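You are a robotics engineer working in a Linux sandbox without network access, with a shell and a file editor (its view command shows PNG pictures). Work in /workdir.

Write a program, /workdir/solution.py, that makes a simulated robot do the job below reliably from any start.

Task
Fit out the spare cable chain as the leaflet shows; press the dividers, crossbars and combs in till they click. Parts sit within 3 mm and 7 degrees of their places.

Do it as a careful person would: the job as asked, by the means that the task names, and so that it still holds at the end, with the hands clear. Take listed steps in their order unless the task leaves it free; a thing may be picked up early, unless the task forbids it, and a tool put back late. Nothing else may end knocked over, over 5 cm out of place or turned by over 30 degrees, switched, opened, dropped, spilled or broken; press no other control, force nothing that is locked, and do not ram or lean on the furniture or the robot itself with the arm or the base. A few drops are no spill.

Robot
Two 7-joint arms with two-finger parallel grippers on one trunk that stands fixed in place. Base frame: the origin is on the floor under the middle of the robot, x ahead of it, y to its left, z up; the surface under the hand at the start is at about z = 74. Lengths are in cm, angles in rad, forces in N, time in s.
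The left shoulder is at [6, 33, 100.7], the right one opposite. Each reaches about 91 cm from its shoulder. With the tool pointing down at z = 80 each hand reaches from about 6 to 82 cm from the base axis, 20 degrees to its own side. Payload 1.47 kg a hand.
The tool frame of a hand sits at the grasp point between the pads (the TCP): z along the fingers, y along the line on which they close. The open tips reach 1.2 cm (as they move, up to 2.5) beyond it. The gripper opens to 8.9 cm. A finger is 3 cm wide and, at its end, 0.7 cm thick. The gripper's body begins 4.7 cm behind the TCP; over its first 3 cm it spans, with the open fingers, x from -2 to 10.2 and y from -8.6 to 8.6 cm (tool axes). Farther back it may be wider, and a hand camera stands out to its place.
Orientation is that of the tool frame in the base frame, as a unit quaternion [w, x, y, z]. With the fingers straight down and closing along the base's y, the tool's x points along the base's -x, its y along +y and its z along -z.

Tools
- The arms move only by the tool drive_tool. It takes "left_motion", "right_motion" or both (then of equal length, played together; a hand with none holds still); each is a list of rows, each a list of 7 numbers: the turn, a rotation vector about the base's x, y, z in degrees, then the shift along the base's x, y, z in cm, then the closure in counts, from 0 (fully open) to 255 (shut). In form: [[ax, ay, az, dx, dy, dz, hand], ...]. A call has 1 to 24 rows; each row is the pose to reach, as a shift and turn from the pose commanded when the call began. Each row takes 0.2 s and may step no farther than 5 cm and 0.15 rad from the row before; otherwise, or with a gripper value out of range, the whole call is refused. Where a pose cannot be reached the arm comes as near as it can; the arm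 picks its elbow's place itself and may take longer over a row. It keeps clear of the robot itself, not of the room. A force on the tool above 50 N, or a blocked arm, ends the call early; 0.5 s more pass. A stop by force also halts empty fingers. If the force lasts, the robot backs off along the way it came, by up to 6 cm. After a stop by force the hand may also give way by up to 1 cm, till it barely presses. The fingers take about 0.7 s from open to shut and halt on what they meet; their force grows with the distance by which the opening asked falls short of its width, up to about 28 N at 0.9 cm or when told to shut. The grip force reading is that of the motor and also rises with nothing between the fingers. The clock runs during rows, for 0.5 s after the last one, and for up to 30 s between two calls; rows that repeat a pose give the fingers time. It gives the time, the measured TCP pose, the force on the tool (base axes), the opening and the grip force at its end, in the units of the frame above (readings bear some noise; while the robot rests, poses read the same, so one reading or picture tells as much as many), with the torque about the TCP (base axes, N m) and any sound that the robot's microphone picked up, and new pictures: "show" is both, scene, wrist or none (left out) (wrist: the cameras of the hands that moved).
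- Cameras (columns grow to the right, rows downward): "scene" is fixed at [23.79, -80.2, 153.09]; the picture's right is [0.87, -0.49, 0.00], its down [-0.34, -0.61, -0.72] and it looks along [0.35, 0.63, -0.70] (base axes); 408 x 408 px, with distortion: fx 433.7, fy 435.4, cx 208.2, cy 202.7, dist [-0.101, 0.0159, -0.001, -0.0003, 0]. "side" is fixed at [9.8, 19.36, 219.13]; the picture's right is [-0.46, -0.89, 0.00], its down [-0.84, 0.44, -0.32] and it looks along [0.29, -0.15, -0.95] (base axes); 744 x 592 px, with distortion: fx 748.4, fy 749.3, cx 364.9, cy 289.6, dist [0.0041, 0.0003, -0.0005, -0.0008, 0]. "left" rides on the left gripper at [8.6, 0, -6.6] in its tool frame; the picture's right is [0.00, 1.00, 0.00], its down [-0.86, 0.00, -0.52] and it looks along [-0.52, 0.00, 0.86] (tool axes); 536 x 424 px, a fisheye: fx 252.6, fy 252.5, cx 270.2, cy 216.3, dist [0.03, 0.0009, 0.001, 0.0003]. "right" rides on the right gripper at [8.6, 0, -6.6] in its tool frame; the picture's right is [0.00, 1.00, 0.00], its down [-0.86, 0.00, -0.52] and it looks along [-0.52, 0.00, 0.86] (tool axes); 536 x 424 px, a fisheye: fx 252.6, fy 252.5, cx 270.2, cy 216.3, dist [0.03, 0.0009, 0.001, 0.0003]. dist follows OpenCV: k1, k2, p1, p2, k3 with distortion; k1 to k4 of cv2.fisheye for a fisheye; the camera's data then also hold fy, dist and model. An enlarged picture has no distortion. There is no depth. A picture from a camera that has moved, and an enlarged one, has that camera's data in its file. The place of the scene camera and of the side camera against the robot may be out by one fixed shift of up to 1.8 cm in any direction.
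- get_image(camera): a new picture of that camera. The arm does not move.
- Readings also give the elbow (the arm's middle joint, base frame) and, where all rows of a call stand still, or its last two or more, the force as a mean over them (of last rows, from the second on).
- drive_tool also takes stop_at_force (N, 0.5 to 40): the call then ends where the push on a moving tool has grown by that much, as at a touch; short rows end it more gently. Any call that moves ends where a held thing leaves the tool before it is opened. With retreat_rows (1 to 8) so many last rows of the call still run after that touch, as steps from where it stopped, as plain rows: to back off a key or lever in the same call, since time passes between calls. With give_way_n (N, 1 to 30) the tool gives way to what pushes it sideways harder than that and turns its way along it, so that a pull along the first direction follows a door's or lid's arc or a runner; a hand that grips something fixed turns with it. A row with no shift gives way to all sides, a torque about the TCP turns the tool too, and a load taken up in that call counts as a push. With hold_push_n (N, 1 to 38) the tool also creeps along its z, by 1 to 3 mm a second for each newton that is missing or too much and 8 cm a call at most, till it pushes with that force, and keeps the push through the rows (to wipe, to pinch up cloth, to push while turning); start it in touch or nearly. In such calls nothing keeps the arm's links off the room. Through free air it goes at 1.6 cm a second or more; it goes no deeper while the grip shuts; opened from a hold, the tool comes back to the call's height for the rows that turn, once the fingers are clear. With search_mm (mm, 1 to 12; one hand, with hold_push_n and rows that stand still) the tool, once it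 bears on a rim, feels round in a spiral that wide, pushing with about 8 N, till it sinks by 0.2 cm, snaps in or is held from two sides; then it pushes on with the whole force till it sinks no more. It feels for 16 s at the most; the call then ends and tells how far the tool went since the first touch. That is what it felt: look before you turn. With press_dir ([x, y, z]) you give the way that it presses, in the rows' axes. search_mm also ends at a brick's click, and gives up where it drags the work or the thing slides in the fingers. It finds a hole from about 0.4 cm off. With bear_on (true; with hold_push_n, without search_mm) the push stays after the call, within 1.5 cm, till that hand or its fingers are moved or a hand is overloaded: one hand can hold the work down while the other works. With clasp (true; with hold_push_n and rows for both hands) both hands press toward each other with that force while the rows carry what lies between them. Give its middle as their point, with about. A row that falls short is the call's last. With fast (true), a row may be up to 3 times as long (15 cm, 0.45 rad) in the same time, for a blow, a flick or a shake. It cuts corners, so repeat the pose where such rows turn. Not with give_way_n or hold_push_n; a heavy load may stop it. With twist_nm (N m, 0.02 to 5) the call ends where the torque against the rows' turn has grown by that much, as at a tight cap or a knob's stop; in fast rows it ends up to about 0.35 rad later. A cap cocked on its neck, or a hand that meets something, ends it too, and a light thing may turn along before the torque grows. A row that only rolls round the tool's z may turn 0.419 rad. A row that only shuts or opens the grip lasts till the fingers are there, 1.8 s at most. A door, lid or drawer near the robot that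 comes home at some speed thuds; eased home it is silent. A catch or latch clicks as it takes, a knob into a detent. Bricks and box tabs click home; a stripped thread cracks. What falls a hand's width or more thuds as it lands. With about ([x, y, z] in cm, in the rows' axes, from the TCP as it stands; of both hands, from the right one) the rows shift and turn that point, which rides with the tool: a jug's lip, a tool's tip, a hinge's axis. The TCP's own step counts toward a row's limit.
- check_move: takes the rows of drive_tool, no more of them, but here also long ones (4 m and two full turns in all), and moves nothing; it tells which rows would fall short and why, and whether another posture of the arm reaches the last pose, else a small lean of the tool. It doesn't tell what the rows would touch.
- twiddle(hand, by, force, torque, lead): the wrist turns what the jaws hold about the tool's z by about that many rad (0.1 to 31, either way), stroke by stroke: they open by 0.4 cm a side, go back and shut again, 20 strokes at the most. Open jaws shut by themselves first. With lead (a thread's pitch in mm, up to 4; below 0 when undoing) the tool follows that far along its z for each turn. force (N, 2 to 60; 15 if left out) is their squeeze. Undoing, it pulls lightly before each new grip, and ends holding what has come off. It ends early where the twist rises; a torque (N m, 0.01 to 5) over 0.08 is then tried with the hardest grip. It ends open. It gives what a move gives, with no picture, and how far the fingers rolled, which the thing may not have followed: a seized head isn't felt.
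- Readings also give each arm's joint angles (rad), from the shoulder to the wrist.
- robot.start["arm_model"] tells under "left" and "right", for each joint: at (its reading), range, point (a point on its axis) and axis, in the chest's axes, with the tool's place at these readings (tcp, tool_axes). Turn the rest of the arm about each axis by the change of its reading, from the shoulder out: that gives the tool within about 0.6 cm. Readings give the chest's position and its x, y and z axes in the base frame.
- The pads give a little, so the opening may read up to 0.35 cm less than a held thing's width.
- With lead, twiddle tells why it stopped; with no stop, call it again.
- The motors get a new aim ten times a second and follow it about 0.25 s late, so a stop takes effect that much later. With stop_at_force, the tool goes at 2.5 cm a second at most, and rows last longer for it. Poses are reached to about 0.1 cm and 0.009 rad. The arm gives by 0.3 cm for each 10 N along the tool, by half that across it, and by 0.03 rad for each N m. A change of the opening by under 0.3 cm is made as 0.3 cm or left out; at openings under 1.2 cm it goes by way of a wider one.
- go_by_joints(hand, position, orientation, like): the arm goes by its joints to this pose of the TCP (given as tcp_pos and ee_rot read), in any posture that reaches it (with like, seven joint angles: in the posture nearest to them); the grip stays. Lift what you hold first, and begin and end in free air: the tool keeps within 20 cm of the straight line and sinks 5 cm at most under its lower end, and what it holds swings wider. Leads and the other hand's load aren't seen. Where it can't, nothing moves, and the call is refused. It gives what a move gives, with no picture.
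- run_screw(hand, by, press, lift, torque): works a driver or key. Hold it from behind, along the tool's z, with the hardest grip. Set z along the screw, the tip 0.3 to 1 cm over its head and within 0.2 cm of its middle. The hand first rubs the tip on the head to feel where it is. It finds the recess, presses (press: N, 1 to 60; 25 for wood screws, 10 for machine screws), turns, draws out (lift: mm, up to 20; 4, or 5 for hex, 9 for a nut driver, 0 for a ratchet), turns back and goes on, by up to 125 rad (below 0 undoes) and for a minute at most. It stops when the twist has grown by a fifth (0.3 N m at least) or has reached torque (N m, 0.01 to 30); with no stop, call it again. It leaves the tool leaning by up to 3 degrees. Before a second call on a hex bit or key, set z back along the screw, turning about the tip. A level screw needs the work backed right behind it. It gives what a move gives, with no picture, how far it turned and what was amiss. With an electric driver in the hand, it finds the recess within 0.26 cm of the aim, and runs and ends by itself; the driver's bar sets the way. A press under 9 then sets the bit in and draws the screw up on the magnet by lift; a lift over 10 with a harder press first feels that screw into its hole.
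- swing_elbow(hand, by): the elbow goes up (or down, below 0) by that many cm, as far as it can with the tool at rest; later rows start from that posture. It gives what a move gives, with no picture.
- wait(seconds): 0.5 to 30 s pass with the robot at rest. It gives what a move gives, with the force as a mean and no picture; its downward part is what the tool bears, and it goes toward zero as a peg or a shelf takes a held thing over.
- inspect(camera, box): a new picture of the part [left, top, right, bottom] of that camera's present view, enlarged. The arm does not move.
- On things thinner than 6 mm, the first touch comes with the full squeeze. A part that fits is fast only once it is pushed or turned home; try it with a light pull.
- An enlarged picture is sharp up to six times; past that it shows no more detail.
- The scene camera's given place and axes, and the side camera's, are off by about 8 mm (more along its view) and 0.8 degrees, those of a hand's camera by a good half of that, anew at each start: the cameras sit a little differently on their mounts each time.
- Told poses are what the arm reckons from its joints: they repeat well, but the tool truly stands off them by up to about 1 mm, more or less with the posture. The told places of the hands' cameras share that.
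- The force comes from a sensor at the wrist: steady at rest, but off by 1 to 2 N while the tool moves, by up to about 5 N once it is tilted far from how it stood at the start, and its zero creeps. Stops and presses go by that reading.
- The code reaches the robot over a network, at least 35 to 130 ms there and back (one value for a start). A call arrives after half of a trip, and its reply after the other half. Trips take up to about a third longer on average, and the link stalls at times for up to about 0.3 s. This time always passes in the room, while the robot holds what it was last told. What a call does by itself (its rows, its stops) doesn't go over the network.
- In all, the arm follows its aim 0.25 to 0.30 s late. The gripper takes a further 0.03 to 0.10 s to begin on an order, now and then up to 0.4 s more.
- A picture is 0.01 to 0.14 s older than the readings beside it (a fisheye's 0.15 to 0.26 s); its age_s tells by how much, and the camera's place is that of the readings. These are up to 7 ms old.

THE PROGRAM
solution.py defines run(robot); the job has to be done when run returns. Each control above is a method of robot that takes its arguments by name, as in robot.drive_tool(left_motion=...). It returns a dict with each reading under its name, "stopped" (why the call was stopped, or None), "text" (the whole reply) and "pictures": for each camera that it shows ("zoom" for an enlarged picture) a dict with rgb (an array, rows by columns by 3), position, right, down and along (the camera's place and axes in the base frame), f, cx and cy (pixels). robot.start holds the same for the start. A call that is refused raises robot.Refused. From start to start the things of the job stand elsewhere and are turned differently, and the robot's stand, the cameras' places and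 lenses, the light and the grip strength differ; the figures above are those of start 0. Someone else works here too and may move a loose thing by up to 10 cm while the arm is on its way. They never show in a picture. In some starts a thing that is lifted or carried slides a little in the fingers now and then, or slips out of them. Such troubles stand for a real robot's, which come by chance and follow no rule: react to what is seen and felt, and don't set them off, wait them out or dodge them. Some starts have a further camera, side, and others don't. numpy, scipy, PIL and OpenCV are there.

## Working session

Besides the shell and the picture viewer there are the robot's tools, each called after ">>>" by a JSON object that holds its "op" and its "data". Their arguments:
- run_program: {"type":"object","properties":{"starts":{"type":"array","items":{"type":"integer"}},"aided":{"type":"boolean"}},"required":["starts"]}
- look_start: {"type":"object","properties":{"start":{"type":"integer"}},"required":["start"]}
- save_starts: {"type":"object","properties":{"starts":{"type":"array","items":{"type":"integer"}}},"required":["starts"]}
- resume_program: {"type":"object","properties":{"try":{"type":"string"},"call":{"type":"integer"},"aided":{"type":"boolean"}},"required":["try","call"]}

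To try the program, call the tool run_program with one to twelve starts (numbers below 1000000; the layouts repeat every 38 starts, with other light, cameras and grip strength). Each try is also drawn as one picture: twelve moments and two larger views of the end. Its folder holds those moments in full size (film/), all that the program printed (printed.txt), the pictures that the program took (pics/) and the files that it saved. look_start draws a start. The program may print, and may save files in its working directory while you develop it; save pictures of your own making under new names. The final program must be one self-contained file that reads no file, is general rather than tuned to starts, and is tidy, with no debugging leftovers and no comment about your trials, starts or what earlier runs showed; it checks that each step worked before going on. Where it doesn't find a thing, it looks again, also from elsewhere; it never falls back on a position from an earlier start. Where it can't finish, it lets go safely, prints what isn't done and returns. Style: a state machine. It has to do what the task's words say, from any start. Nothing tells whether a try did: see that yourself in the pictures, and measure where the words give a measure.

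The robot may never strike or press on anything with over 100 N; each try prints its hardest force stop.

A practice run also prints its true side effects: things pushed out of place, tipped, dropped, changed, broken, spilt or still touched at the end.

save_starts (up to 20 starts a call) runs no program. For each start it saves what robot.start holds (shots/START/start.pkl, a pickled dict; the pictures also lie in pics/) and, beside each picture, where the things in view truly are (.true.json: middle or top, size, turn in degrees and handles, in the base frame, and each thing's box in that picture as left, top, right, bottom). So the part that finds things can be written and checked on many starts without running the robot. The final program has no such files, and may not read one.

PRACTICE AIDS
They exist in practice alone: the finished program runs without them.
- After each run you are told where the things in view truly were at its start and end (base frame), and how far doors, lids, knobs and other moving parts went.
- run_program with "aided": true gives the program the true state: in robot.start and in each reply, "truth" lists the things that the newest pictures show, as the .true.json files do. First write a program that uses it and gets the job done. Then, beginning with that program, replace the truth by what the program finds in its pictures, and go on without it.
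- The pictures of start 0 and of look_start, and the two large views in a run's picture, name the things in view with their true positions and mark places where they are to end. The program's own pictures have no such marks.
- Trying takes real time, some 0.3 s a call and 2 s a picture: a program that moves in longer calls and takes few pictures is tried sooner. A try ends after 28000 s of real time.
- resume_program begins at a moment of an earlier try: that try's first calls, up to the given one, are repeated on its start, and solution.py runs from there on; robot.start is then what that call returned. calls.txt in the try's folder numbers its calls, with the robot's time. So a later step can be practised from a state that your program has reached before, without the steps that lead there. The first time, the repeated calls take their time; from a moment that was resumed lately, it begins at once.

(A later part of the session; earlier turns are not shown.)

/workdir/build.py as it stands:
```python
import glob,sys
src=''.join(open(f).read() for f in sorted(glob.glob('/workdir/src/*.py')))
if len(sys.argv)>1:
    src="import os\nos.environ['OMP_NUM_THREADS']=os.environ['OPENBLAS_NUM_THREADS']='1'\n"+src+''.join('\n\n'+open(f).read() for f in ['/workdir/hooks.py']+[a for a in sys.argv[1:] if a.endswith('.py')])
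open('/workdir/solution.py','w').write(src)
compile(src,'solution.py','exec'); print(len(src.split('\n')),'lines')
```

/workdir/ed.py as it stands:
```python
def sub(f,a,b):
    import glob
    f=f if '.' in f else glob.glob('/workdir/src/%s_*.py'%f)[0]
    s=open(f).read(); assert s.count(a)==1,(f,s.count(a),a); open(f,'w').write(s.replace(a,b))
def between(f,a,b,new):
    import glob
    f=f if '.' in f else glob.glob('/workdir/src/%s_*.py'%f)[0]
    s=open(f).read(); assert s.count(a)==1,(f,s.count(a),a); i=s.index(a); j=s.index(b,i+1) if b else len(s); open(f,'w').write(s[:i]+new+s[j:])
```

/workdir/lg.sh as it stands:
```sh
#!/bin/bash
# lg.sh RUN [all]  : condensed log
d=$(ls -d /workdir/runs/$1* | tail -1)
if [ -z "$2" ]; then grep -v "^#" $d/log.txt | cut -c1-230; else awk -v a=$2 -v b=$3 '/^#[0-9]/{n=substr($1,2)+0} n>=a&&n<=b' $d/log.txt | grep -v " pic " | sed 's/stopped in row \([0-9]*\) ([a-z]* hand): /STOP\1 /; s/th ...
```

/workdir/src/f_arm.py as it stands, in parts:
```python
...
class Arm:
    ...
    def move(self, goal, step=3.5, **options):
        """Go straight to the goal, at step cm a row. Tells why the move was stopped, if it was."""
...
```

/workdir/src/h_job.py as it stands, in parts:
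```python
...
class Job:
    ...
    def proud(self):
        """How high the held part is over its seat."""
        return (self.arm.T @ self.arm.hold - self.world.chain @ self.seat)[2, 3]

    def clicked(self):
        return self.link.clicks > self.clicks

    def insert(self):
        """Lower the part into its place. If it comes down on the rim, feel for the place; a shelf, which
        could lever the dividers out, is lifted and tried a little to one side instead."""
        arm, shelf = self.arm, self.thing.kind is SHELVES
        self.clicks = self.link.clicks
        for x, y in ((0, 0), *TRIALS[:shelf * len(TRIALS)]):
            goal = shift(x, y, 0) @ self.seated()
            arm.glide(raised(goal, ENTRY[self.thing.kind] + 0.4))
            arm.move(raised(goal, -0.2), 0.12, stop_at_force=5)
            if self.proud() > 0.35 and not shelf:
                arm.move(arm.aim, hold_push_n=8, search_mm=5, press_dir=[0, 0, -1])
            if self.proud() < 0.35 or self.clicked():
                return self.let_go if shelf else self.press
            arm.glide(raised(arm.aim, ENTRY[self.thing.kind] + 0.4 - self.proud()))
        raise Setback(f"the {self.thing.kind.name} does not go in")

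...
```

View /workdir/runs/020_start13/film.png

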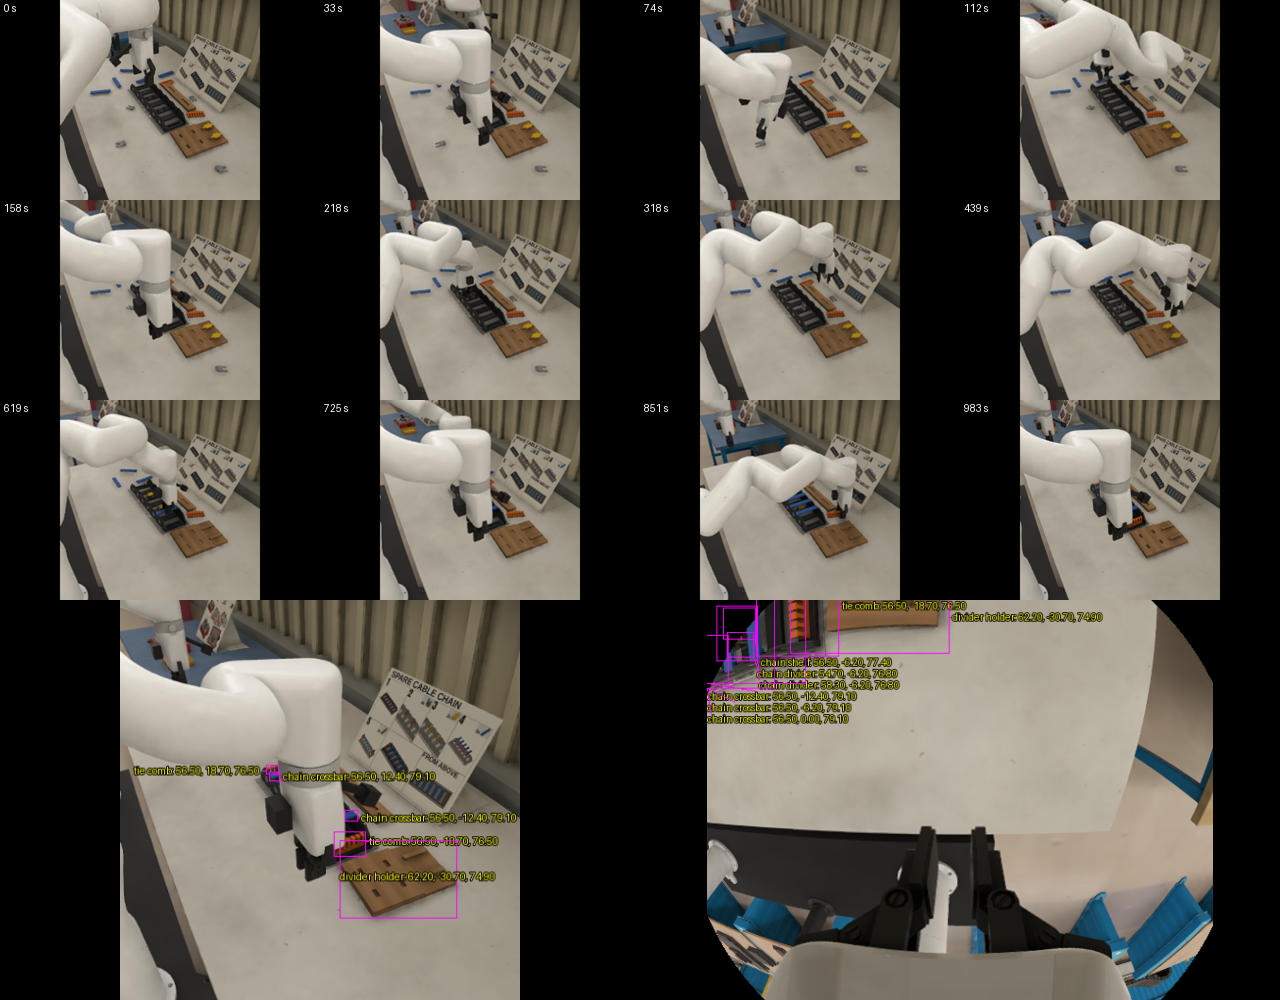

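```bash
cd /workdir && ./lg.sh 020 520 552 | cut -c1-330; ./lg.sh 020 645 665 | cut -c1-200;  grep -n "search_mm" runs/020*/log.txt | cut -c1-420
```

```text
#520 660 drive l 1  [56.48, 0.02, 84.18] F [0.3, -0.8, 0.2] w 2.2 28.0 
    refit_chain True 0.93 n297 moved [-0.02 -0.   -0.02] now [56.44  0.04 73.93] r[ 0.  -0.   0.1] (0.1s)
== insert crossbar call 522 cpu 35 setbacks 0
#523 662 drive l 1  [56.46, 0.03, 82.08] F [0.5, -0.9, 0.4] w 2.2 27.4 
#524 665 drive l 11 {sf: 5} [56.44, 0.04, 81.37] F [-0.2, -0.4, 0.7] w 2.2 28.2 STOP11 force
#525 671 drive l 1 {'hold_push_n': 8, 'search_mm': 5, 'press_dir': [0, 0, -1]} [56.39, 0.07, 81.37] F [0.9, -1.2, 0.6] w 2.2 28.0 STOP1 it sank and bears again, or is held from two sides the left tool went since the first touch: [-0.09, 0.05, 0.02]
#526 672 drive l 1  [56.37, 0.11, 82.05] F [0.1, -0.8, -0.3] w 2.2 27.7 
!! insert: the crossbar does not go in
== recover crossbar call 526 cpu 35 setbacks 1
#527 673 drive l 3  [56.39, 0.09, 84.13] F [0.2, -0.5, -0.1] w 2.2 28.3 
#528 674 drive l 2  [56.35, 0.12, 88.92] F [0.4, -0.5, -0.3] w 2.2 27.5 
== measure crossbar call 528 cpu 35 setbacks 1
    see 0.68 n151 d[ 0.08 -0.01  0.11] r[0.  0.6 0.2] hold [0.06 0.01 2.06] truth-d [-0.   -0.07 -0.1 ] tilt 1 (0.1s)
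== carry crossbar call 530 cpu 36 setbacks 1
#531 676 go_by l 0  [56.42, 0.08, 89.02] F [0.1, -0.7, 0.1] w 2.2 28.2 
== align crossbar call 531 cpu 36 setbacks 1
#532 677 drive l 1  [56.41, 0.06, 88.8] F [0.1, -0.5, 0.4] w 2.2 27.8 
    refit_chain True 0.94 n303 moved [-0.03  0.    0.02] now [56.41  0.05 73.95] r[0.  0.  0.1] (0.1s)
    see 0.78 n152 d[-0.15 -0.03  0.25] r[-0.1  0.6  0. ] hold [-0.17 -0.01  2.19] truth-d [ 0.18 -0.07  0.06] tilt 1 (0.1s)
#536 680 drive l 2  [56.6, 0.05, 84.5] F [0.1, -0.9, 0.4] w 2.2 27.8 
    refit_chain True 0.93 n297 moved [ 0.01 -0.   -0.  ] now [56.42  0.04 73.95] r[0.  0.  0.1] (0.1s)
== insert crossbar call 538 cpu 36 setbacks 1
#539 682 drive l 1  [56.55, 0.06, 82.31] F [0.3, -0.6, -0.3] w 2.2 28.0 
#540 684 drive l 11 {sf: 5} [56.58, -0.0, 81.87] F [-1.0, -0.4, 0.5] w 2.2 28.3 STOP7 force
#541 686 drive l 1 {'hold_push_n': 8, 'search_mm': 5, 'press_dir': [0, 0, -1]} [56.46, 0.04, 81.34] F [-0.2, -0.2, 1.6] w 2.2 28.2 STOP1 it sank and bears again, or is held from two sides the left tool went since the first touch: [-0.12, 0.07, -0.49]
== press crossbar call 541 cpu 36 setbacks 1
#542 687 drive l 1  [56.45, 0.04, 81.33] F [0.2, -0.3, 5.6] w 2.2 28.5 
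#543 688 drive l 1  [56.45, 0.05, 81.33] F [3.2, -1.9, 9.5] w 2.2 28.0 
#544 689 drive l 1  [56.44, 0.07, 81.32] F [4.6, -2.6, 13.2] w 2.2 27.7 
#545 690 drive l 1  [56.45, 0.03, 81.24] F [4.7, -3.8, 17.8] w 2.2 27.9  heard: snap
#546 691 drive l 2  [56.45, 0.03, 81.23] F [-2.7, 1.2, 6.1] w 2.2 27.6 
== let_go crossbar call 546 cpu 36 setbacks 1
#547 692 drive l 2  [56.44, 0.03, 81.23] F [-0.2, -0.3, 0.3] w 2.87 0.0 
#548 694 drive l 3  [56.43, 0.08, 83.38] F [0.0, -0.4, 0.0] w 2.87 0.0 
#549 694 drive l 1  [56.4, -0.04, 83.77] F [0.5, -0.6, 0.4] w 2.87 0.0 
== check crossbar call 549 cpu 36 setbacks 1
#550 695 drive l 2  [56.49, 0.08, 88.69] F [0.3, -0.4, -0.1] w 2.87 0.0 
    verify 0.94 n190 d[-0.01  0.01 -0.02] r[-0.  -0.1 -0. ] truth-d [ 0.09 -0.06  0.07] tilt 0 (0.1s)
== choose crossbar call 552 cpu 36 setbacks 0
== locate crossbar call 552 cpu 36 setbacks 0
    verify 0.81 n184 d[ 0.04  0.01 -0.01] r[ 0.1 -0.4 -0. ] truth-d [0.11 0.01 0.03] tilt 0 (0.0s)
#646 800 drive l 2  [76.15, 24.86, 80.19] F [-0.1, -0.5, 0.5] w 3.46 0.0 
#647 802 drive l 11 {sf: 5} [76.87, 24.95, 77.25] F [-0.1, -0.9, 0.0] w 3.46 0.0 
#648 804 drive l 2  [76.87, 24.91, 77.25] F [0.4, -0.5, -0.1] w 2.2 28.1 
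#649 806 drive l 9 {sf: 12} [76.84, 24.93, 81.29] F [0.3, -0.6, -0.4] w 2.2 28.0 
#650 808 drive l 3  [76.83, 24.96, 88.99] F [0.3, -0.7, -0.6] w 2.2 28.0 
== measure crossbar call 650 cpu 40 setbacks 0
    see 0.85 n133 d[-0.   -0.04  0.15] r[-0.1 -0.8  0.1] hold [ 0.01 -0.01  2.82] truth-d [ 0.11 -0.05  0.14] tilt 0 (0.1s)
== carry crossbar call 652 cpu 40 setbacks 0
#653 811 go_by l 0  [55.66, 6.21, 88.95] F [0.5, -0.7, -0.3] w 2.2 27.6 
== align crossbar call 653 cpu 40 setbacks 0
#654 813 drive l 1  [55.65, 6.22, 89.44] F [0.5, -0.9, -0.3] w 2.2 27.4 
    refit_chain True 0.85 n318 moved [0.01 0.04 0.01] now [56.42  0.07 73.98] r[0.  0.  0.1] (0.1s)
    see 0.78 n135 d[-0.05 -0.04  0.4 ] r[-0.2 -3.9  0. ] hold [-0.03 -0.01  3.08] truth-d [ 0.04 -0.06  0.13] tilt 2 (0.1s)
#658 816 drive l 2  [55.44, 6.24, 85.17] F [-0.1, -0.8, -0.6] w 2.2 27.6 
    refit_chain True 0.80 n321 moved [ 0.01 -0.01 -0.01] now [56.42  0.06 73.97] r[-0.   0.   0.1] (0.1s)
== insert crossbar call 660 cpu 41 setbacks 0
#661 818 drive l 1  [55.43, 6.17, 83.07] F [0.5, -0.7, -0.9] w 2.2 27.8 
#662 820 drive l 11 {sf: 5} [55.49, 6.25, 82.04] F [1.4, -0.8, 2.7] w 2.2 28.0 
== press crossbar call 662 cpu 41 setbacks 0
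#663 821 drive l 1  [55.47, 6.25, 82.02] F [1.2, -0.4, 6.6] w 2.2 27.6 
#664 822 drive l 1  [55.47, 6.26, 82.02] F [5.3, -2.1, 8.2] w 2.2 28.2 
#665 823 drive l 1  [55.48, 6.27, 82.01] F [5.1, -3.3, 12.8] w 2.2 28.2 
264:#243 302 drive l 1 {'hold_push_n': 8, 'search_mm': 5, 'press_dir': [0, 0, -1]} [58.39, -6.31, 79.79] F [-7.3, 5.8, 10.8] w 0.45 25.5  the left tool went since the first touch: [0.14, -0.07, -0.09]
556:#481 619 drive r 1 {'hold_push_n': 8, 'search_mm': 5, 'press_dir': [0, 0, -1]} [56.31, -12.48, 81.2] F [6.5, 1.5, 3.4] w 2.2 27.6  the right tool went since the first touch: [-0.16, -0.01, -0.45]
612:#525 671 drive l 1 {'hold_push_n': 8, 'search_mm': 5, 'press_dir': [0, 0, -1]} [56.39, 0.07, 81.37] F [0.9, -1.2, 0.6] w 2.2 28.0 stopped in row 1 (left hand): it sank and bears again, or is held from two sides; the commanded pose is now the measured one the left tool went since the first touch: [-0.09, 0.05, 0.02]
635:#541 686 drive l 1 {'hold_push_n': 8, 'search_mm': 5, 'press_dir': [0, 0, -1]} [56.46, 0.04, 81.34] F [-0.2, -0.2, 1.6] w 2.2 28.2 stopped in row 1 (left hand): it sank and bears again, or is held from two sides; the commanded pose is now the measured one the left tool went since the first touch: [-0.12, 0.07, -0.49]
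```

```bash
cd /workdir && cat > e4.py <<'E'
from ed import *
sub('h','''            if self.proud() > 0.35 and not shelf:
                arm.move(arm.aim, hold_push_n=8, search_mm=5, press_dir=[0, 0, -1])
            if self.proud() < 0.35 or self.clicked():
''','''            entered = self.proud() < 0.4
            if not entered and not shelf:
                touch = self.proud()
                held = arm.move(arm.aim, hold_push_n=8, search_mm=5, press_dir=[0, 0, -1])
                entered = self.proud() < (0.6 if held or self.proud() < touch - 0.3 else 0.4)
            if entered or self.clicked():
''')
E
python e4.py && python build.py dev
```

```text
2395 lines
```

>>> {"op": "run_program", "data": {"starts": [2,10,19,24], "aided": true}}

```text
start 2: the program ran to its end; ended at 1156 s after 948 calls; force stops 0; side effects: none; picture: runs/021_start2/film.png
truly, at the start (base frame, cm): chain shelf middle [67.3, -14.4, 76.1], turned -76.0 degrees; chain shelf middle [68.9, -20.8, 76.1], turned -76.0 degrees; chain divider middle [81.3, -25.6, 74.4], turned 67.0 degrees; chain divider middle [80.0, -7.3, 74.4], turned 10.0 degrees; chain divider middle [70.1, -26.4, 75.0], turned 22.0 degrees; chain divider middle [58.3, 1.5, 75.6], turned -169.0 degrees; chain crossbar middle [53.4, 43.5, 74.7], turned 99.0 degrees; chain crossbar middle [58.0, 57.3, 74.7], turned 7.0 degrees; chain crossbar middle [38.5, 26.1, 74.7], turned 111.0 degrees; chain crossbar middle [66.2, 55.3, 74.7], turned -30.0 degrees; chain crossbar middle [76.5, 47.8, 74.7], turned 174.0 degrees; tie comb middle [37.5, 23.6, 75.9], turned 112.0 degrees; tie comb middle [62.5, 19.1, 75.8], turned -46.0 degrees; comb holder middle [76.0, 15.0, 74.8], turned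 -90.0 degrees
truly, at the end (base frame, cm): chain shelf middle [61.5, 21.2, 77.4], turned 90.0 degrees; chain shelf middle [61.4, 8.8, 77.4], turned -90.0 degrees; chain divider middle [63.3, 8.8, 76.8], turned -90.0 degrees; chain divider middle [59.7, 21.2, 76.8], turned 90.0 degrees; chain divider middle [59.7, 8.8, 76.8], turned 90.0 degrees; chain divider middle [63.3, 21.2, 76.8], turned 90.0 degrees; chain crossbar middle [61.5, 27.4, 79.1], turned 90.0 degrees; chain crossbar middle [61.5, 8.8, 79.1], turned -90.0 degrees; chain crossbar middle [61.5, 21.2, 79.1], turned 90.0 degrees; chain crossbar middle [61.5, 2.6, 79.1], turned -90.0 degrees; chain crossbar middle [61.5, 15.0, 79.1], turned 90.0 degrees; tie comb middle [61.5, 33.7, 76.5], turned 90.0 degrees; tie comb middle [61.5, -3.7, 76.5], turned -90.0 degrees; divider holder middle [61.5, -19.2, 74.9], turned -76.0 degrees
pick: the fingers met something on their way to the divider

start 10: the program ran to its end; ended at 1291 s after 1030 calls; force stops 0; side effects: none; picture: runs/021_start10/film.png
truly, at the start (base frame, cm): chain shelf middle [62.1, -30.4, 76.1], turned -96.0 degrees; chain shelf middle [61.5, -37.0, 76.1], turned -96.0 degrees; chain divider middle [59.3, 0.9, 75.4], turned -19.0 degrees; chain divider middle [64.6, -9.0, 74.6], turned -88.0 degrees; chain divider middle [64.8, -16.4, 74.6], turned -106.0 degrees; chain divider middle [51.1, -46.5, 74.4], turned 170.0 degrees; chain crossbar middle [32.0, 31.8, 74.7], turned -125.0 degrees; chain crossbar middle [53.3, 34.7, 74.7], turned -28.0 degrees; chain crossbar middle [61.7, 35.5, 74.7], turned 4.0 degrees; chain crossbar middle [53.6, 23.0, 74.7], turned 102.0 degrees; chain crossbar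 middle [72.9, 24.9, 74.7], turned 140.0 degrees; tie comb middle [73.4, -16.5, 74.6], turned -88.0 degrees; tie comb middle [65.5, 6.9, 74.9], turned 0.0 degrees; divider holder middle [55.1, -33.0, 74.9], turned -96.0 degrees
truly, at the end (base frame, cm): chain shelf middle [56.4, -6.2, 77.4], turned -90.0 degrees; chain shelf middle [56.6, 6.2, 77.4], turned -90.0 degrees; chain divider middle [58.3, 6.2, 76.8], turned -90.0 degrees; chain divider middle [54.7, -6.2, 76.8], turned 90.0 degrees; chain divider middle [58.3, -6.2, 76.8], turned 90.0 degrees; chain divider middle [54.7, 6.2, 76.8], turned -90.0 degrees; chain crossbar middle [56.5, 12.4, 79.1], turned -90.0 degrees; chain crossbar middle [56.5, -12.4, 79.1], turned 90.0 degrees; chain crossbar middle [56.5, -6.2, 79.1], turned 90.0 degrees; chain crossbar middle [56.5, 6.2, 79.1], turned -90.0 degrees; chain crossbar middle [56.5, 0.0, 79.1], turned 90.0 degrees; tie comb middle [56.5, 18.7, 76.5], turned -90.0 degrees; tie comb middle [56.5, -18.7, 76.5], turned 90.0 degrees; divider holder middle [55.1, -33.0, 74.9], turned -96.0 degrees
pick: the crossbar is caught or has slipped
nudge: the left arm fell 0.4 cm and 0 degrees short

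start 19: the program ran to its end; ended at 1076 s after 827 calls; force stops 0; side effects: none; picture: runs/021_start19/film.png
truly, at the start (base frame, cm): chain shelf middle [73.4, -38.6, 76.1], turned -83.0 degrees; chain shelf middle [74.1, -45.1, 76.1], turned -83.0 degrees; chain divider middle [53.6, -29.4, 75.6], turned 144.0 degrees; chain divider middle [53.6, -16.9, 75.4], turned 167.0 degrees; chain divider middle [43.1, -13.5, 74.4], turned 57.0 degrees; chain divider middle [64.3, -51.6, 75.3], turned 117.0 degrees; chain crossbar middle [52.7, 24.9, 74.7], turned 23.0 degrees; chain crossbar middle [59.3, 35.0, 74.7], turned 6.0 degrees; chain crossbar middle [36.3, 14.3, 74.7], turned 2.0 degrees; chain crossbar middle [62.2, 17.6, 74.7], turned -24.0 degrees; chain crossbar middle [75.9, 21.2, 74.7], turned -5.0 degrees; tie comb middle [75.3, 6.4, 74.6], turned -177.0 degrees; tie comb middle [58.3, -24.1, 75.8], turned -168.0 degrees; divider holder middle [67.0, -42.6, 74.9], turned -83.0 degrees
truly, at the end (base frame, cm): chain shelf middle [73.4, -38.6, 76.1], turned -83.0 degrees; chain shelf middle [74.1, -45.1, 76.1], turned -83.0 degrees; chain divider middle [34.1, -18.1, 74.4], turned 120.0 degrees; chain divider middle [53.6, -16.9, 75.4], turned 167.0 degrees; chain divider middle [43.1, -13.5, 74.4], turned 57.0 degrees; chain divider middle [64.3, -51.6, 75.3], turned 117.0 degrees; chain crossbar middle [52.7, 24.9, 74.7], turned 23.0 degrees; chain crossbar middle [59.3, 35.0, 74.7], turned 6.0 degrees; chain crossbar middle [36.3, 14.3, 74.7], turned 2.0 degrees; chain crossbar middle [62.2, 17.6, 74.7], turned -24.0 degrees; chain crossbar middle [75.9, 21.2, 74.7], turned -5.0 degrees; tie comb middle [75.3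, 6.4, 74.6], turned -177.0 degrees; tie comb middle [38.2, -2.0, 74.6], turned -60.0 degrees; divider holder middle [67.0, -42.6, 74.9], turned -83.0 degrees
pick: the jaws shut to 0.0 cm on the divider, not to 4.4
Not done: 4 x divider
Not done: 2 x shelf
Not done: 5 x crossbar
Not done: 2 x comb

start 24: the program ran to its end; ended at 1205 s after 942 calls; force stops 0; side effects: none; picture: runs/021_start24/film.png
truly, at the start (base frame, cm): chain shelf middle [61.1, -24.4, 76.1], turned -102.0 degrees; chain shelf middle [59.7, -30.8, 76.1], turned -102.0 degrees; chain divider middle [60.6, -3.0, 75.6], turned -162.0 degrees; chain divider middle [48.2, -0.5, 74.4], turned -121.0 degrees; chain divider middle [58.2, -6.7, 75.3], turned 179.0 degrees; chain divider middle [70.3, -15.3, 74.4], turned -150.0 degrees; chain crossbar middle [85.7, 42.8, 74.7], turned 17.0 degrees; chain crossbar middle [34.6, 38.5, 74.7], turned -36.0 degrees; chain crossbar middle [48.7, 36.0, 74.7], turned -81.0 degrees; chain crossbar middle [73.2, 32.4, 74.7], turned 25.0 degrees; chain crossbar middle [76.5, 47.4, 74.7], turned -2.0 degrees; tie comb middle [40.6, 12.8, 74.6], turned -140.0 degrees; tie comb middle [87.8, -25.7, 74.6], turned 154.0 degrees; divider holder middle [53.8, -26.2, 74.9], turned -102.0 degrees
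truly, at the end (base frame, cm): chain shelf middle [61.1, -24.4, 76.1], turned -102.0 degrees; chain shelf middle [59.7, -30.8, 76.1], turned -102.0 degrees; chain divider middle [36.1, -0.1, 74.4], turned -151.0 degrees; chain divider middle [48.2, -0.5, 74.4], turned -121.0 degrees; chain divider middle [58.2, -6.7, 75.3], turned 179.0 degrees; chain divider middle [70.3, -15.3, 74.4], turned -150.0 degrees; chain crossbar middle [85.7, 42.8, 74.7], turned 17.0 degrees; chain crossbar middle [34.6, 38.5, 74.7], turned -36.0 degrees; chain crossbar middle [48.7, 36.0, 74.7], turned -81.0 degrees; chain crossbar middle [73.2, 32.4, 74.7], turned 25.0 degrees; chain crossbar middle [76.5, 47.4, 74.7], turned -2.0 degrees; tie comb middle [40.6, 12.8, 74.6], turned -140.0 degrees; tie comb middle [87.8, -25.7, 74.6], turned 154.0 degrees; divider holder middle [53.8, -26.2, 74.9], turned -102.0 degrees
Not done: 4 x divider
Not done: 2 x shelf
Not done: 5 x crossbar
Not done: 2 x comb
```

```bash
cd /workdir && wc -l src/*.py && ls runs | tail -8 && ./lg.sh 021_start19 | head -120
```

```text
    97 src/a_base.py
   151 src/b_shape.py
   132 src/c_models.py
   356 src/d_view.py
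   354 src/e_world.py
   254 src/f_arm.py
   480 src/g_plan.py
   467 src/h_job.py
  2291 total
017_start13
018_start13
019_start13
020_start13
021_start10
021_start19
021_start2
021_start24
== calibrate  call 0 cpu 0 setbacks 0
== survey  call 24 cpu 1 setbacks 0
    update ('[ 56.35 -10.09  74.  ] r[-0.  -0.   0.2]', 16, 'leafl [91.3 -2.4 74. ] 0.75 | divid [ 66.9 -42.5  74. ] 0.82 | comb  [ 71.1 -10.   74. ] 0.75 | shelf [ 73.3 -38.4  76.1] 0.90 | shelf [ 74.1 -45.   76.1] 0.89 | comb [ 
== choose  call 73 cpu 9 setbacks 0
== locate comb call 73 cpu 10 setbacks 0
    refit_chain True 0.62 n693 moved [-0.    0.16 -0.04] now [56.34 -9.93 73.97] r[-0.  -0.   0.2] (0.1s)
    relocate True 0.84 d[ 0.01  0.08 -0.12] r[-0.1 -0.7  0.2] at [ 58.21 -23.97  75.67] tilt 89 truth-d [ 0.09 -0.13  0.13] tilt 90 (0.3s)
== decide comb call 81 cpu 10 setbacks 0
    pick None (0.6s)
    nudge ('cost 2.8', 'right', array([ 0., -8.]), 'tilt 0', 'moves', array([ 0.8, -7.2]), 'turn 4') (1.3s)
== nudge comb call 81 cpu 12 setbacks 0
    verify 0.85 n292 d[-0.07  0.   -0.05] r[-0.1  0.3  0.1] truth-d [ 0.16 -0.14  0.18] tilt 90 (0.1s)
== locate comb call 93 cpu 12 setbacks 0.5
    refit_chain True 0.60 n686 moved [-0.07  0.03  0.02] now [56.29 -9.89 73.98] r[-0.  -0.   0.2] (0.1s)
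    relocate True 0.84 d[-0.46  0.16 -0.04] r[ 0.2  0.1 -0.5] at [ 58.1  -26.77  75.63] tilt 89 truth-d [ 0.1  -0.13  0.17] tilt 90 (0.4s)
== decide comb call 101 cpu 13 setbacks 0.5
    pick right lay pinch2 cost 13.1 gap 0.8 tilt 1 bite 0.50 (0.1s)
    nudge ('cost 2.6', 'right', array([ 2. , -3.5]), 'tilt 20', 'moves', array([ 0.9, -3.2]), 'turn 7') (1.5s)
== nudge comb call 101 cpu 14 setbacks 0.5
    verify 0.82 n245 d[-0.06 -0.06 -0.05] r[-0.3  0.1  0.3] truth-d [ 0.16 -0.07  0.22] tilt 90 (0.0s)
== locate comb call 111 cpu 15 setbacks 1.0
    refit_chain True 0.67 n674 moved [ 0.08 -0.04  0.02] now [56.35 -9.93 74.  ] r[-0.  -0.   0.2] (0.1s)
    relocate True 0.84 d[ 0.1  -0.05  0.03] r[-0.2  0.9  3.1] at [ 59.08 -30.04  75.66] tilt 90 truth-d [ 0.12 -0.06  0.14] tilt 90 (0.4s)
== decide comb call 119 cpu 15 setbacks 1.0
    pick right lay pinch1 cost 9.4 gap 1.3 tilt 0 bite 1.48 (0.1s)
== pick comb call 119 cpu 15 setbacks 1.0
    verify 0.89 n234 d[ 0.04  0.13 -0.  ] r[0.5 0.3 0.1] truth-d [ 0.08 -0.19  0.14] tilt 90 (0.0s)
== measure comb call 129 cpu 15 setbacks 1.0
    see 0.89 n198 d[0.01 0.01 0.  ] r[-0.1 -0.1  0. ] hold [-3.14 -0.    1.28] truth-d [ 0.12 -0.14  0.17] tilt 90 (0.0s)
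== lay comb call 131 cpu 16 setbacks 1.0
== choose comb call 137 cpu 16 setbacks 1.5
== locate divider call 137 cpu 16 setbacks 1.5
    refit_chain True 0.69 n655 moved [-0.07  0.06 -0.04] now [56.28 -9.87 73.98] r[ 0.  -0.   0.3] (0.1s)
    relocate True 0.81 d[ 0.   0.  -0.3] r[103.4 145.7 -15.6] at [ 53.52 -29.35  75.47] tilt 95 truth-d [ 0.08 -0.05  0.13] tilt 95 (0.3s)
== decide divider call 145 cpu 16 setbacks 1.5
    pick None (0.4s)
    nudge ('cost 2.1', 'right', array([ 2. , -3.5]), 'tilt 0', 'moves', array([ 0.6, -1.8]), 'turn 59') (1.2s)
== nudge divider call 145 cpu 18 setbacks 1.5
    verify 0.86 n264 d[0.   0.03 0.  ] r[ 0.2  0.3 -0.3] truth-d [ 0.07 -0.08  0.13] tilt 95 (0.0s)
== locate divider call 155 cpu 18 setbacks 2.0
    refit_chain True 0.75 n649 moved [-0.   -0.03  0.03] now [56.28 -9.9  74.  ] r[-0.  -0.   0.2] (0.1s)
    relocate True 0.68 d[-0.57 -1.03 -0.31] r[ -8.2 -23.3  40.4] at [ 53.53 -32.24  75.16] tilt 75 truth-d [ 0.07 -0.06 -0.16] tilt 76 (0.7s)
== decide divider call 163 cpu 19 setbacks 2.0
    pick right lay pinch3 cost 9.9 gap 1.3 tilt 17 bite 0.50 (0.1s)
== pick divider call 163 cpu 19 setbacks 2.0
    verify 0.60 n266 d[ 0.12 -0.09  0.  ] r[-0.1  0.2  0.1] truth-d [-0.05  0.02 -0.16] tilt 76 (0.0s)
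!! pick: the jaws shut to 0.0 cm on the divider, not to 4.4
== recover divider call 172 cpu 19 setbacks 3.0
== locate divider call 175 cpu 19 setbacks 3.0
    refit_chain True 0.78 n626 moved [ 0.01  0.04 -0.04] now [56.28 -9.86 73.97] r[ 0.  -0.   0.3] (0.1s)
    relocate True 0.76 d[ 2.25 -0.29 -0.65] r[-154.7  -77.6  -22.7] at [ 55.78 -32.53  74.51] tilt 91 truth-d [ 0.12 -0.07  0.09] tilt 91 (0.6s)
== decide divider call 182 cpu 20 setbacks 3.0
    pick right lay pinch3 cost 11.5 gap 1.3 tilt 15 bite 0.50 (0.1s)
== pick divider call 182 cpu 20 setbacks 3.0
    verify 0.77 n235 d[ 0.08  0.03 -0.  ] r[-0.3 -0.2 -0.2] truth-d [ 0.04 -0.1   0.09] tilt 91 (0.0s)
== measure divider call 192 cpu 20 setbacks 3.0
    see 0.79 n239 d[-0.07  0.02  0.11] r[-0.5 -1.1  0.3] hold [-1.87  0.    1.87] truth-d [ 0.1  -0.16  0.24] tilt 92 (0.1s)
== lay divider call 194 cpu 20 setbacks 3.0
== locate divider call 199 cpu 21 setbacks 3.5
    relocate True 0.80 d[ 0.06 -0.13 -0.01] r[-0.4 -0.  -0.4] at [ 34.05 -18.12  74.43] tilt 97 truth-d [ 0.05  0.12 -0.03] tilt 97 (0.6s)
== decide divider call 207 cpu 21 setbacks 3.5
    pick right lay pinch0 cost 8.9 gap 1.3 tilt 7 bite 0.78 (0.3s)
== pick divider call 207 cpu 22 setbacks 3.5
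    verify 0.78 n242 d[-0.02  0.08 -0.  ] r[ 0.2 -0.6 -0.1] truth-d [ 0.07  0.04 -0.03] tilt 97 (0.0s)
== measure divider call 217 cpu 22 setbacks 3.5
    see 0.69 n176 d[-0.03  0.03  0.  ] r[-0.8 -0.4  0.5] hold [0.26 0.   2.21] truth-d [0.09 0.05 0.13] tilt 97 (0.1s)
== lay divider call 219 cpu 22 setbacks 3.5
== locate divider call 224 cpu 22 setbacks 4.0
    relocate True 0.82 d[ 0.04 -0.11 -0.02] r[-0.  -0.  -0.1] at [ 34.06 -18.1   74.42] tilt 97 truth-d [ 0.04  0.1  -0.02] tilt 97 (0.6s)
== decide divider call 232 cpu 23 setbacks 4.0
    pick right lay pinch0 cost 9.0 gap 1.3 tilt 7 bite 0.78 (0.3s)
== pick divider call 232 cpu 23 setbacks 4.0
    verify 0.82 n242 d[-0.    0.06 -0.  ] r[ 0.4 -0.5 -0.1] truth-d [ 0.04  0.04 -0.02] tilt 97 (0.0s)
== measure divider call 242 cpu 23 setbacks 4.0
    see 0.76 n184 d[-0.   -0.01  0.01] r[-0.2 -0.  -0.2] hold [ 0.62 -0.    2.19] truth-d [0.02 0.01 0.07] tilt 97 (0.1s)
== lay divider call 244 cpu 23 setbacks 4.0
== locate divider call 249 cpu 24 setbacks 4.5
    relocate True 0.81 d[-0.   -0.12 -0.02] r[ 0.1  0.2 -0.3] at [ 34.05 -18.11  74.43] tilt 97 truth-d [ 0.05  0.11 -0.03] tilt 97 (0.6s)
== decide divider call 257 cpu 24 setbacks 4.5
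    pick right lay pinch0 cost 9.0 gap 1.3 tilt 7 bite 0.78 (0.3s)
== pick divider call 257 cpu 25 setbacks 4.5
    verify 0.83 n242 d[-0.02  0.06 -0.06] r[ 0.3 -0.2  0.1] truth-d [0.07 0.05 0.04] tilt 97 (0.0s)
== measure divider call 267 cpu 25 setbacks 4.5
    see 0.69 n182 d[ 0.01  0.03 -0.04] r[-0.9 -0.3 -0.4] hold [ 0.58 -0.    2.16] truth-d [ 0.03 -0.02  0.12] tilt 97 (0.1s)
== lay divider call 269 cpu 25 setbacks 4.5
== locate divider call 274 cpu 25 setbacks 5.0
    relocate True 0.82 d[ 0.06 -0.1  -0.01] r[ 0.2  0.2 -0.6] at [ 34.08 -18.09  74.43] tilt 97 truth-d [ 0.02  0.09 -0.03] tilt 97 (0.6s)
== decide divider call 282 cpu 26 setbacks 5.0
    pick right lay pinch0 cost 8.9 gap 1.3 tilt 7 bite 0.78 (0.3s)
== pick divider call 282 cpu 26 setbacks 5.0
    verify 0.84 n242 d[-0.06  0.04 -0.06] r[ 0.3 -0.2  0.4] truth-d [0.08 0.04 0.03] tilt 97 (0.0s)
== measure divider call 292 cpu 26 setbacks 5.0
    see 0.69 n176 d[-0.02  0.05  0.28] r[-0.3  1.1 -0.3] hold [ 0.32 -0.    2.47] truth-d [ 0.07 -0.    0.11] tilt 96 (0.1s)
== lay divider call 294 cpu 26 setbacks 5.0
== locate divider call 299 cpu 27 setbacks 5.5
    relocate True 0.81 d[ 0.05 -0.12 -0.01] r[-0.1  0.  -0.3] at [ 34.04 -18.07  74.43] tilt 97 truth-d [ 0.06  0.07 -0.03] tilt 97 (0.5s)
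== decide divider call 307 cpu 27 setbacks 5.5
    pick right lay pinch0 cost 9.0 gap 1.3 tilt 7 bite 0.78 (0.3s)
== pick divider call 307 cpu 28 setbacks 5.5
    verify 0.84 n242 d[-0.06  0.06 -0.06] r[ 0.3 -0.2  0.2] truth-d [0.11 0.01 0.04] tilt 97 (0.0s)
== measure divider call 317 cpu 28 setbacks 5.5
    see 0.72 n182 d[-0.    0.04 -0.03] r[ 0. -0. -0.] hold [0.57 0.   2.21] truth-d [0.05 0.04 0.06] tilt 97 (0.1s)
== lay divider call 319 cpu 28 setbacks 5.5
== locate divider call 324 cpu 28 setbacks 6.0
    relocate True 0.81 d[ 0.04 -0.11 -0.02] r[-0.3  0.1 -0.2] at [ 34.05 -18.12  74.43] tilt 97 truth-d [ 0.05  0.12 -0.03] tilt 97 (0.5s)
== decide divider call 332 cpu 29 setbacks 6.0
    pick right lay pinch0 cost 9.0 gap 1.3 tilt 7 bite 0.78 (0.3s)
== pick divider call 332 cpu 29 setbacks 6.0
    verify 0.82 n242 d[ 0.    0.05 -0.01] r[ 0.3 -0.6  0. ] truth-d [ 0.05  0.07 -0.02] tilt 97 (0.0s)
== measure divider call 342 cpu 29 setbacks 6.0
    see 0.74 n182 d[ 0.   -0.    0.02] r[-0.2  0.   0. ] hold [0.59 0.   2.18] truth-d [0.11 0.   0.04] tilt 97 (0.1s)
== lay divider call 344 cpu 29 setbacks 6.0
== locate divider call 349 cpu 29 setbacks 6.5
    relocate True 0.77 d[ 0.03 -0.11 -0.01] r[-0.3  0.2 -0.2] at [ 34.04 -18.07  74.44] tilt 97 truth-d [ 0.06  0.07 -0.04] tilt 97 (0.5s)
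== decide divider call 357 cpu 30 setbacks 6.5
    pick right lay pinch0 cost 8.9 gap 1.3 tilt 7 bite 0.78 (0.3s)
== pick divider call 357 cpu 30 setbacks 6.5
    verify 0.82 n242 d[-0.01  0.08 -0.06] r[ 0.3 -0.3  0. ] truth-d [ 0.07 -0.01  0.03] tilt 97 (0.0s)
== measure divider call 367 cpu 31 setbacks 6.5
    see 0.74 n176 d[-0.   -0.01 -0.02] r[-0.1 -0.1 -0. ] hold [ 0.27 -0.    2.18] truth-d [0.   0.01 0.05] tilt 97 (0.1s)
```

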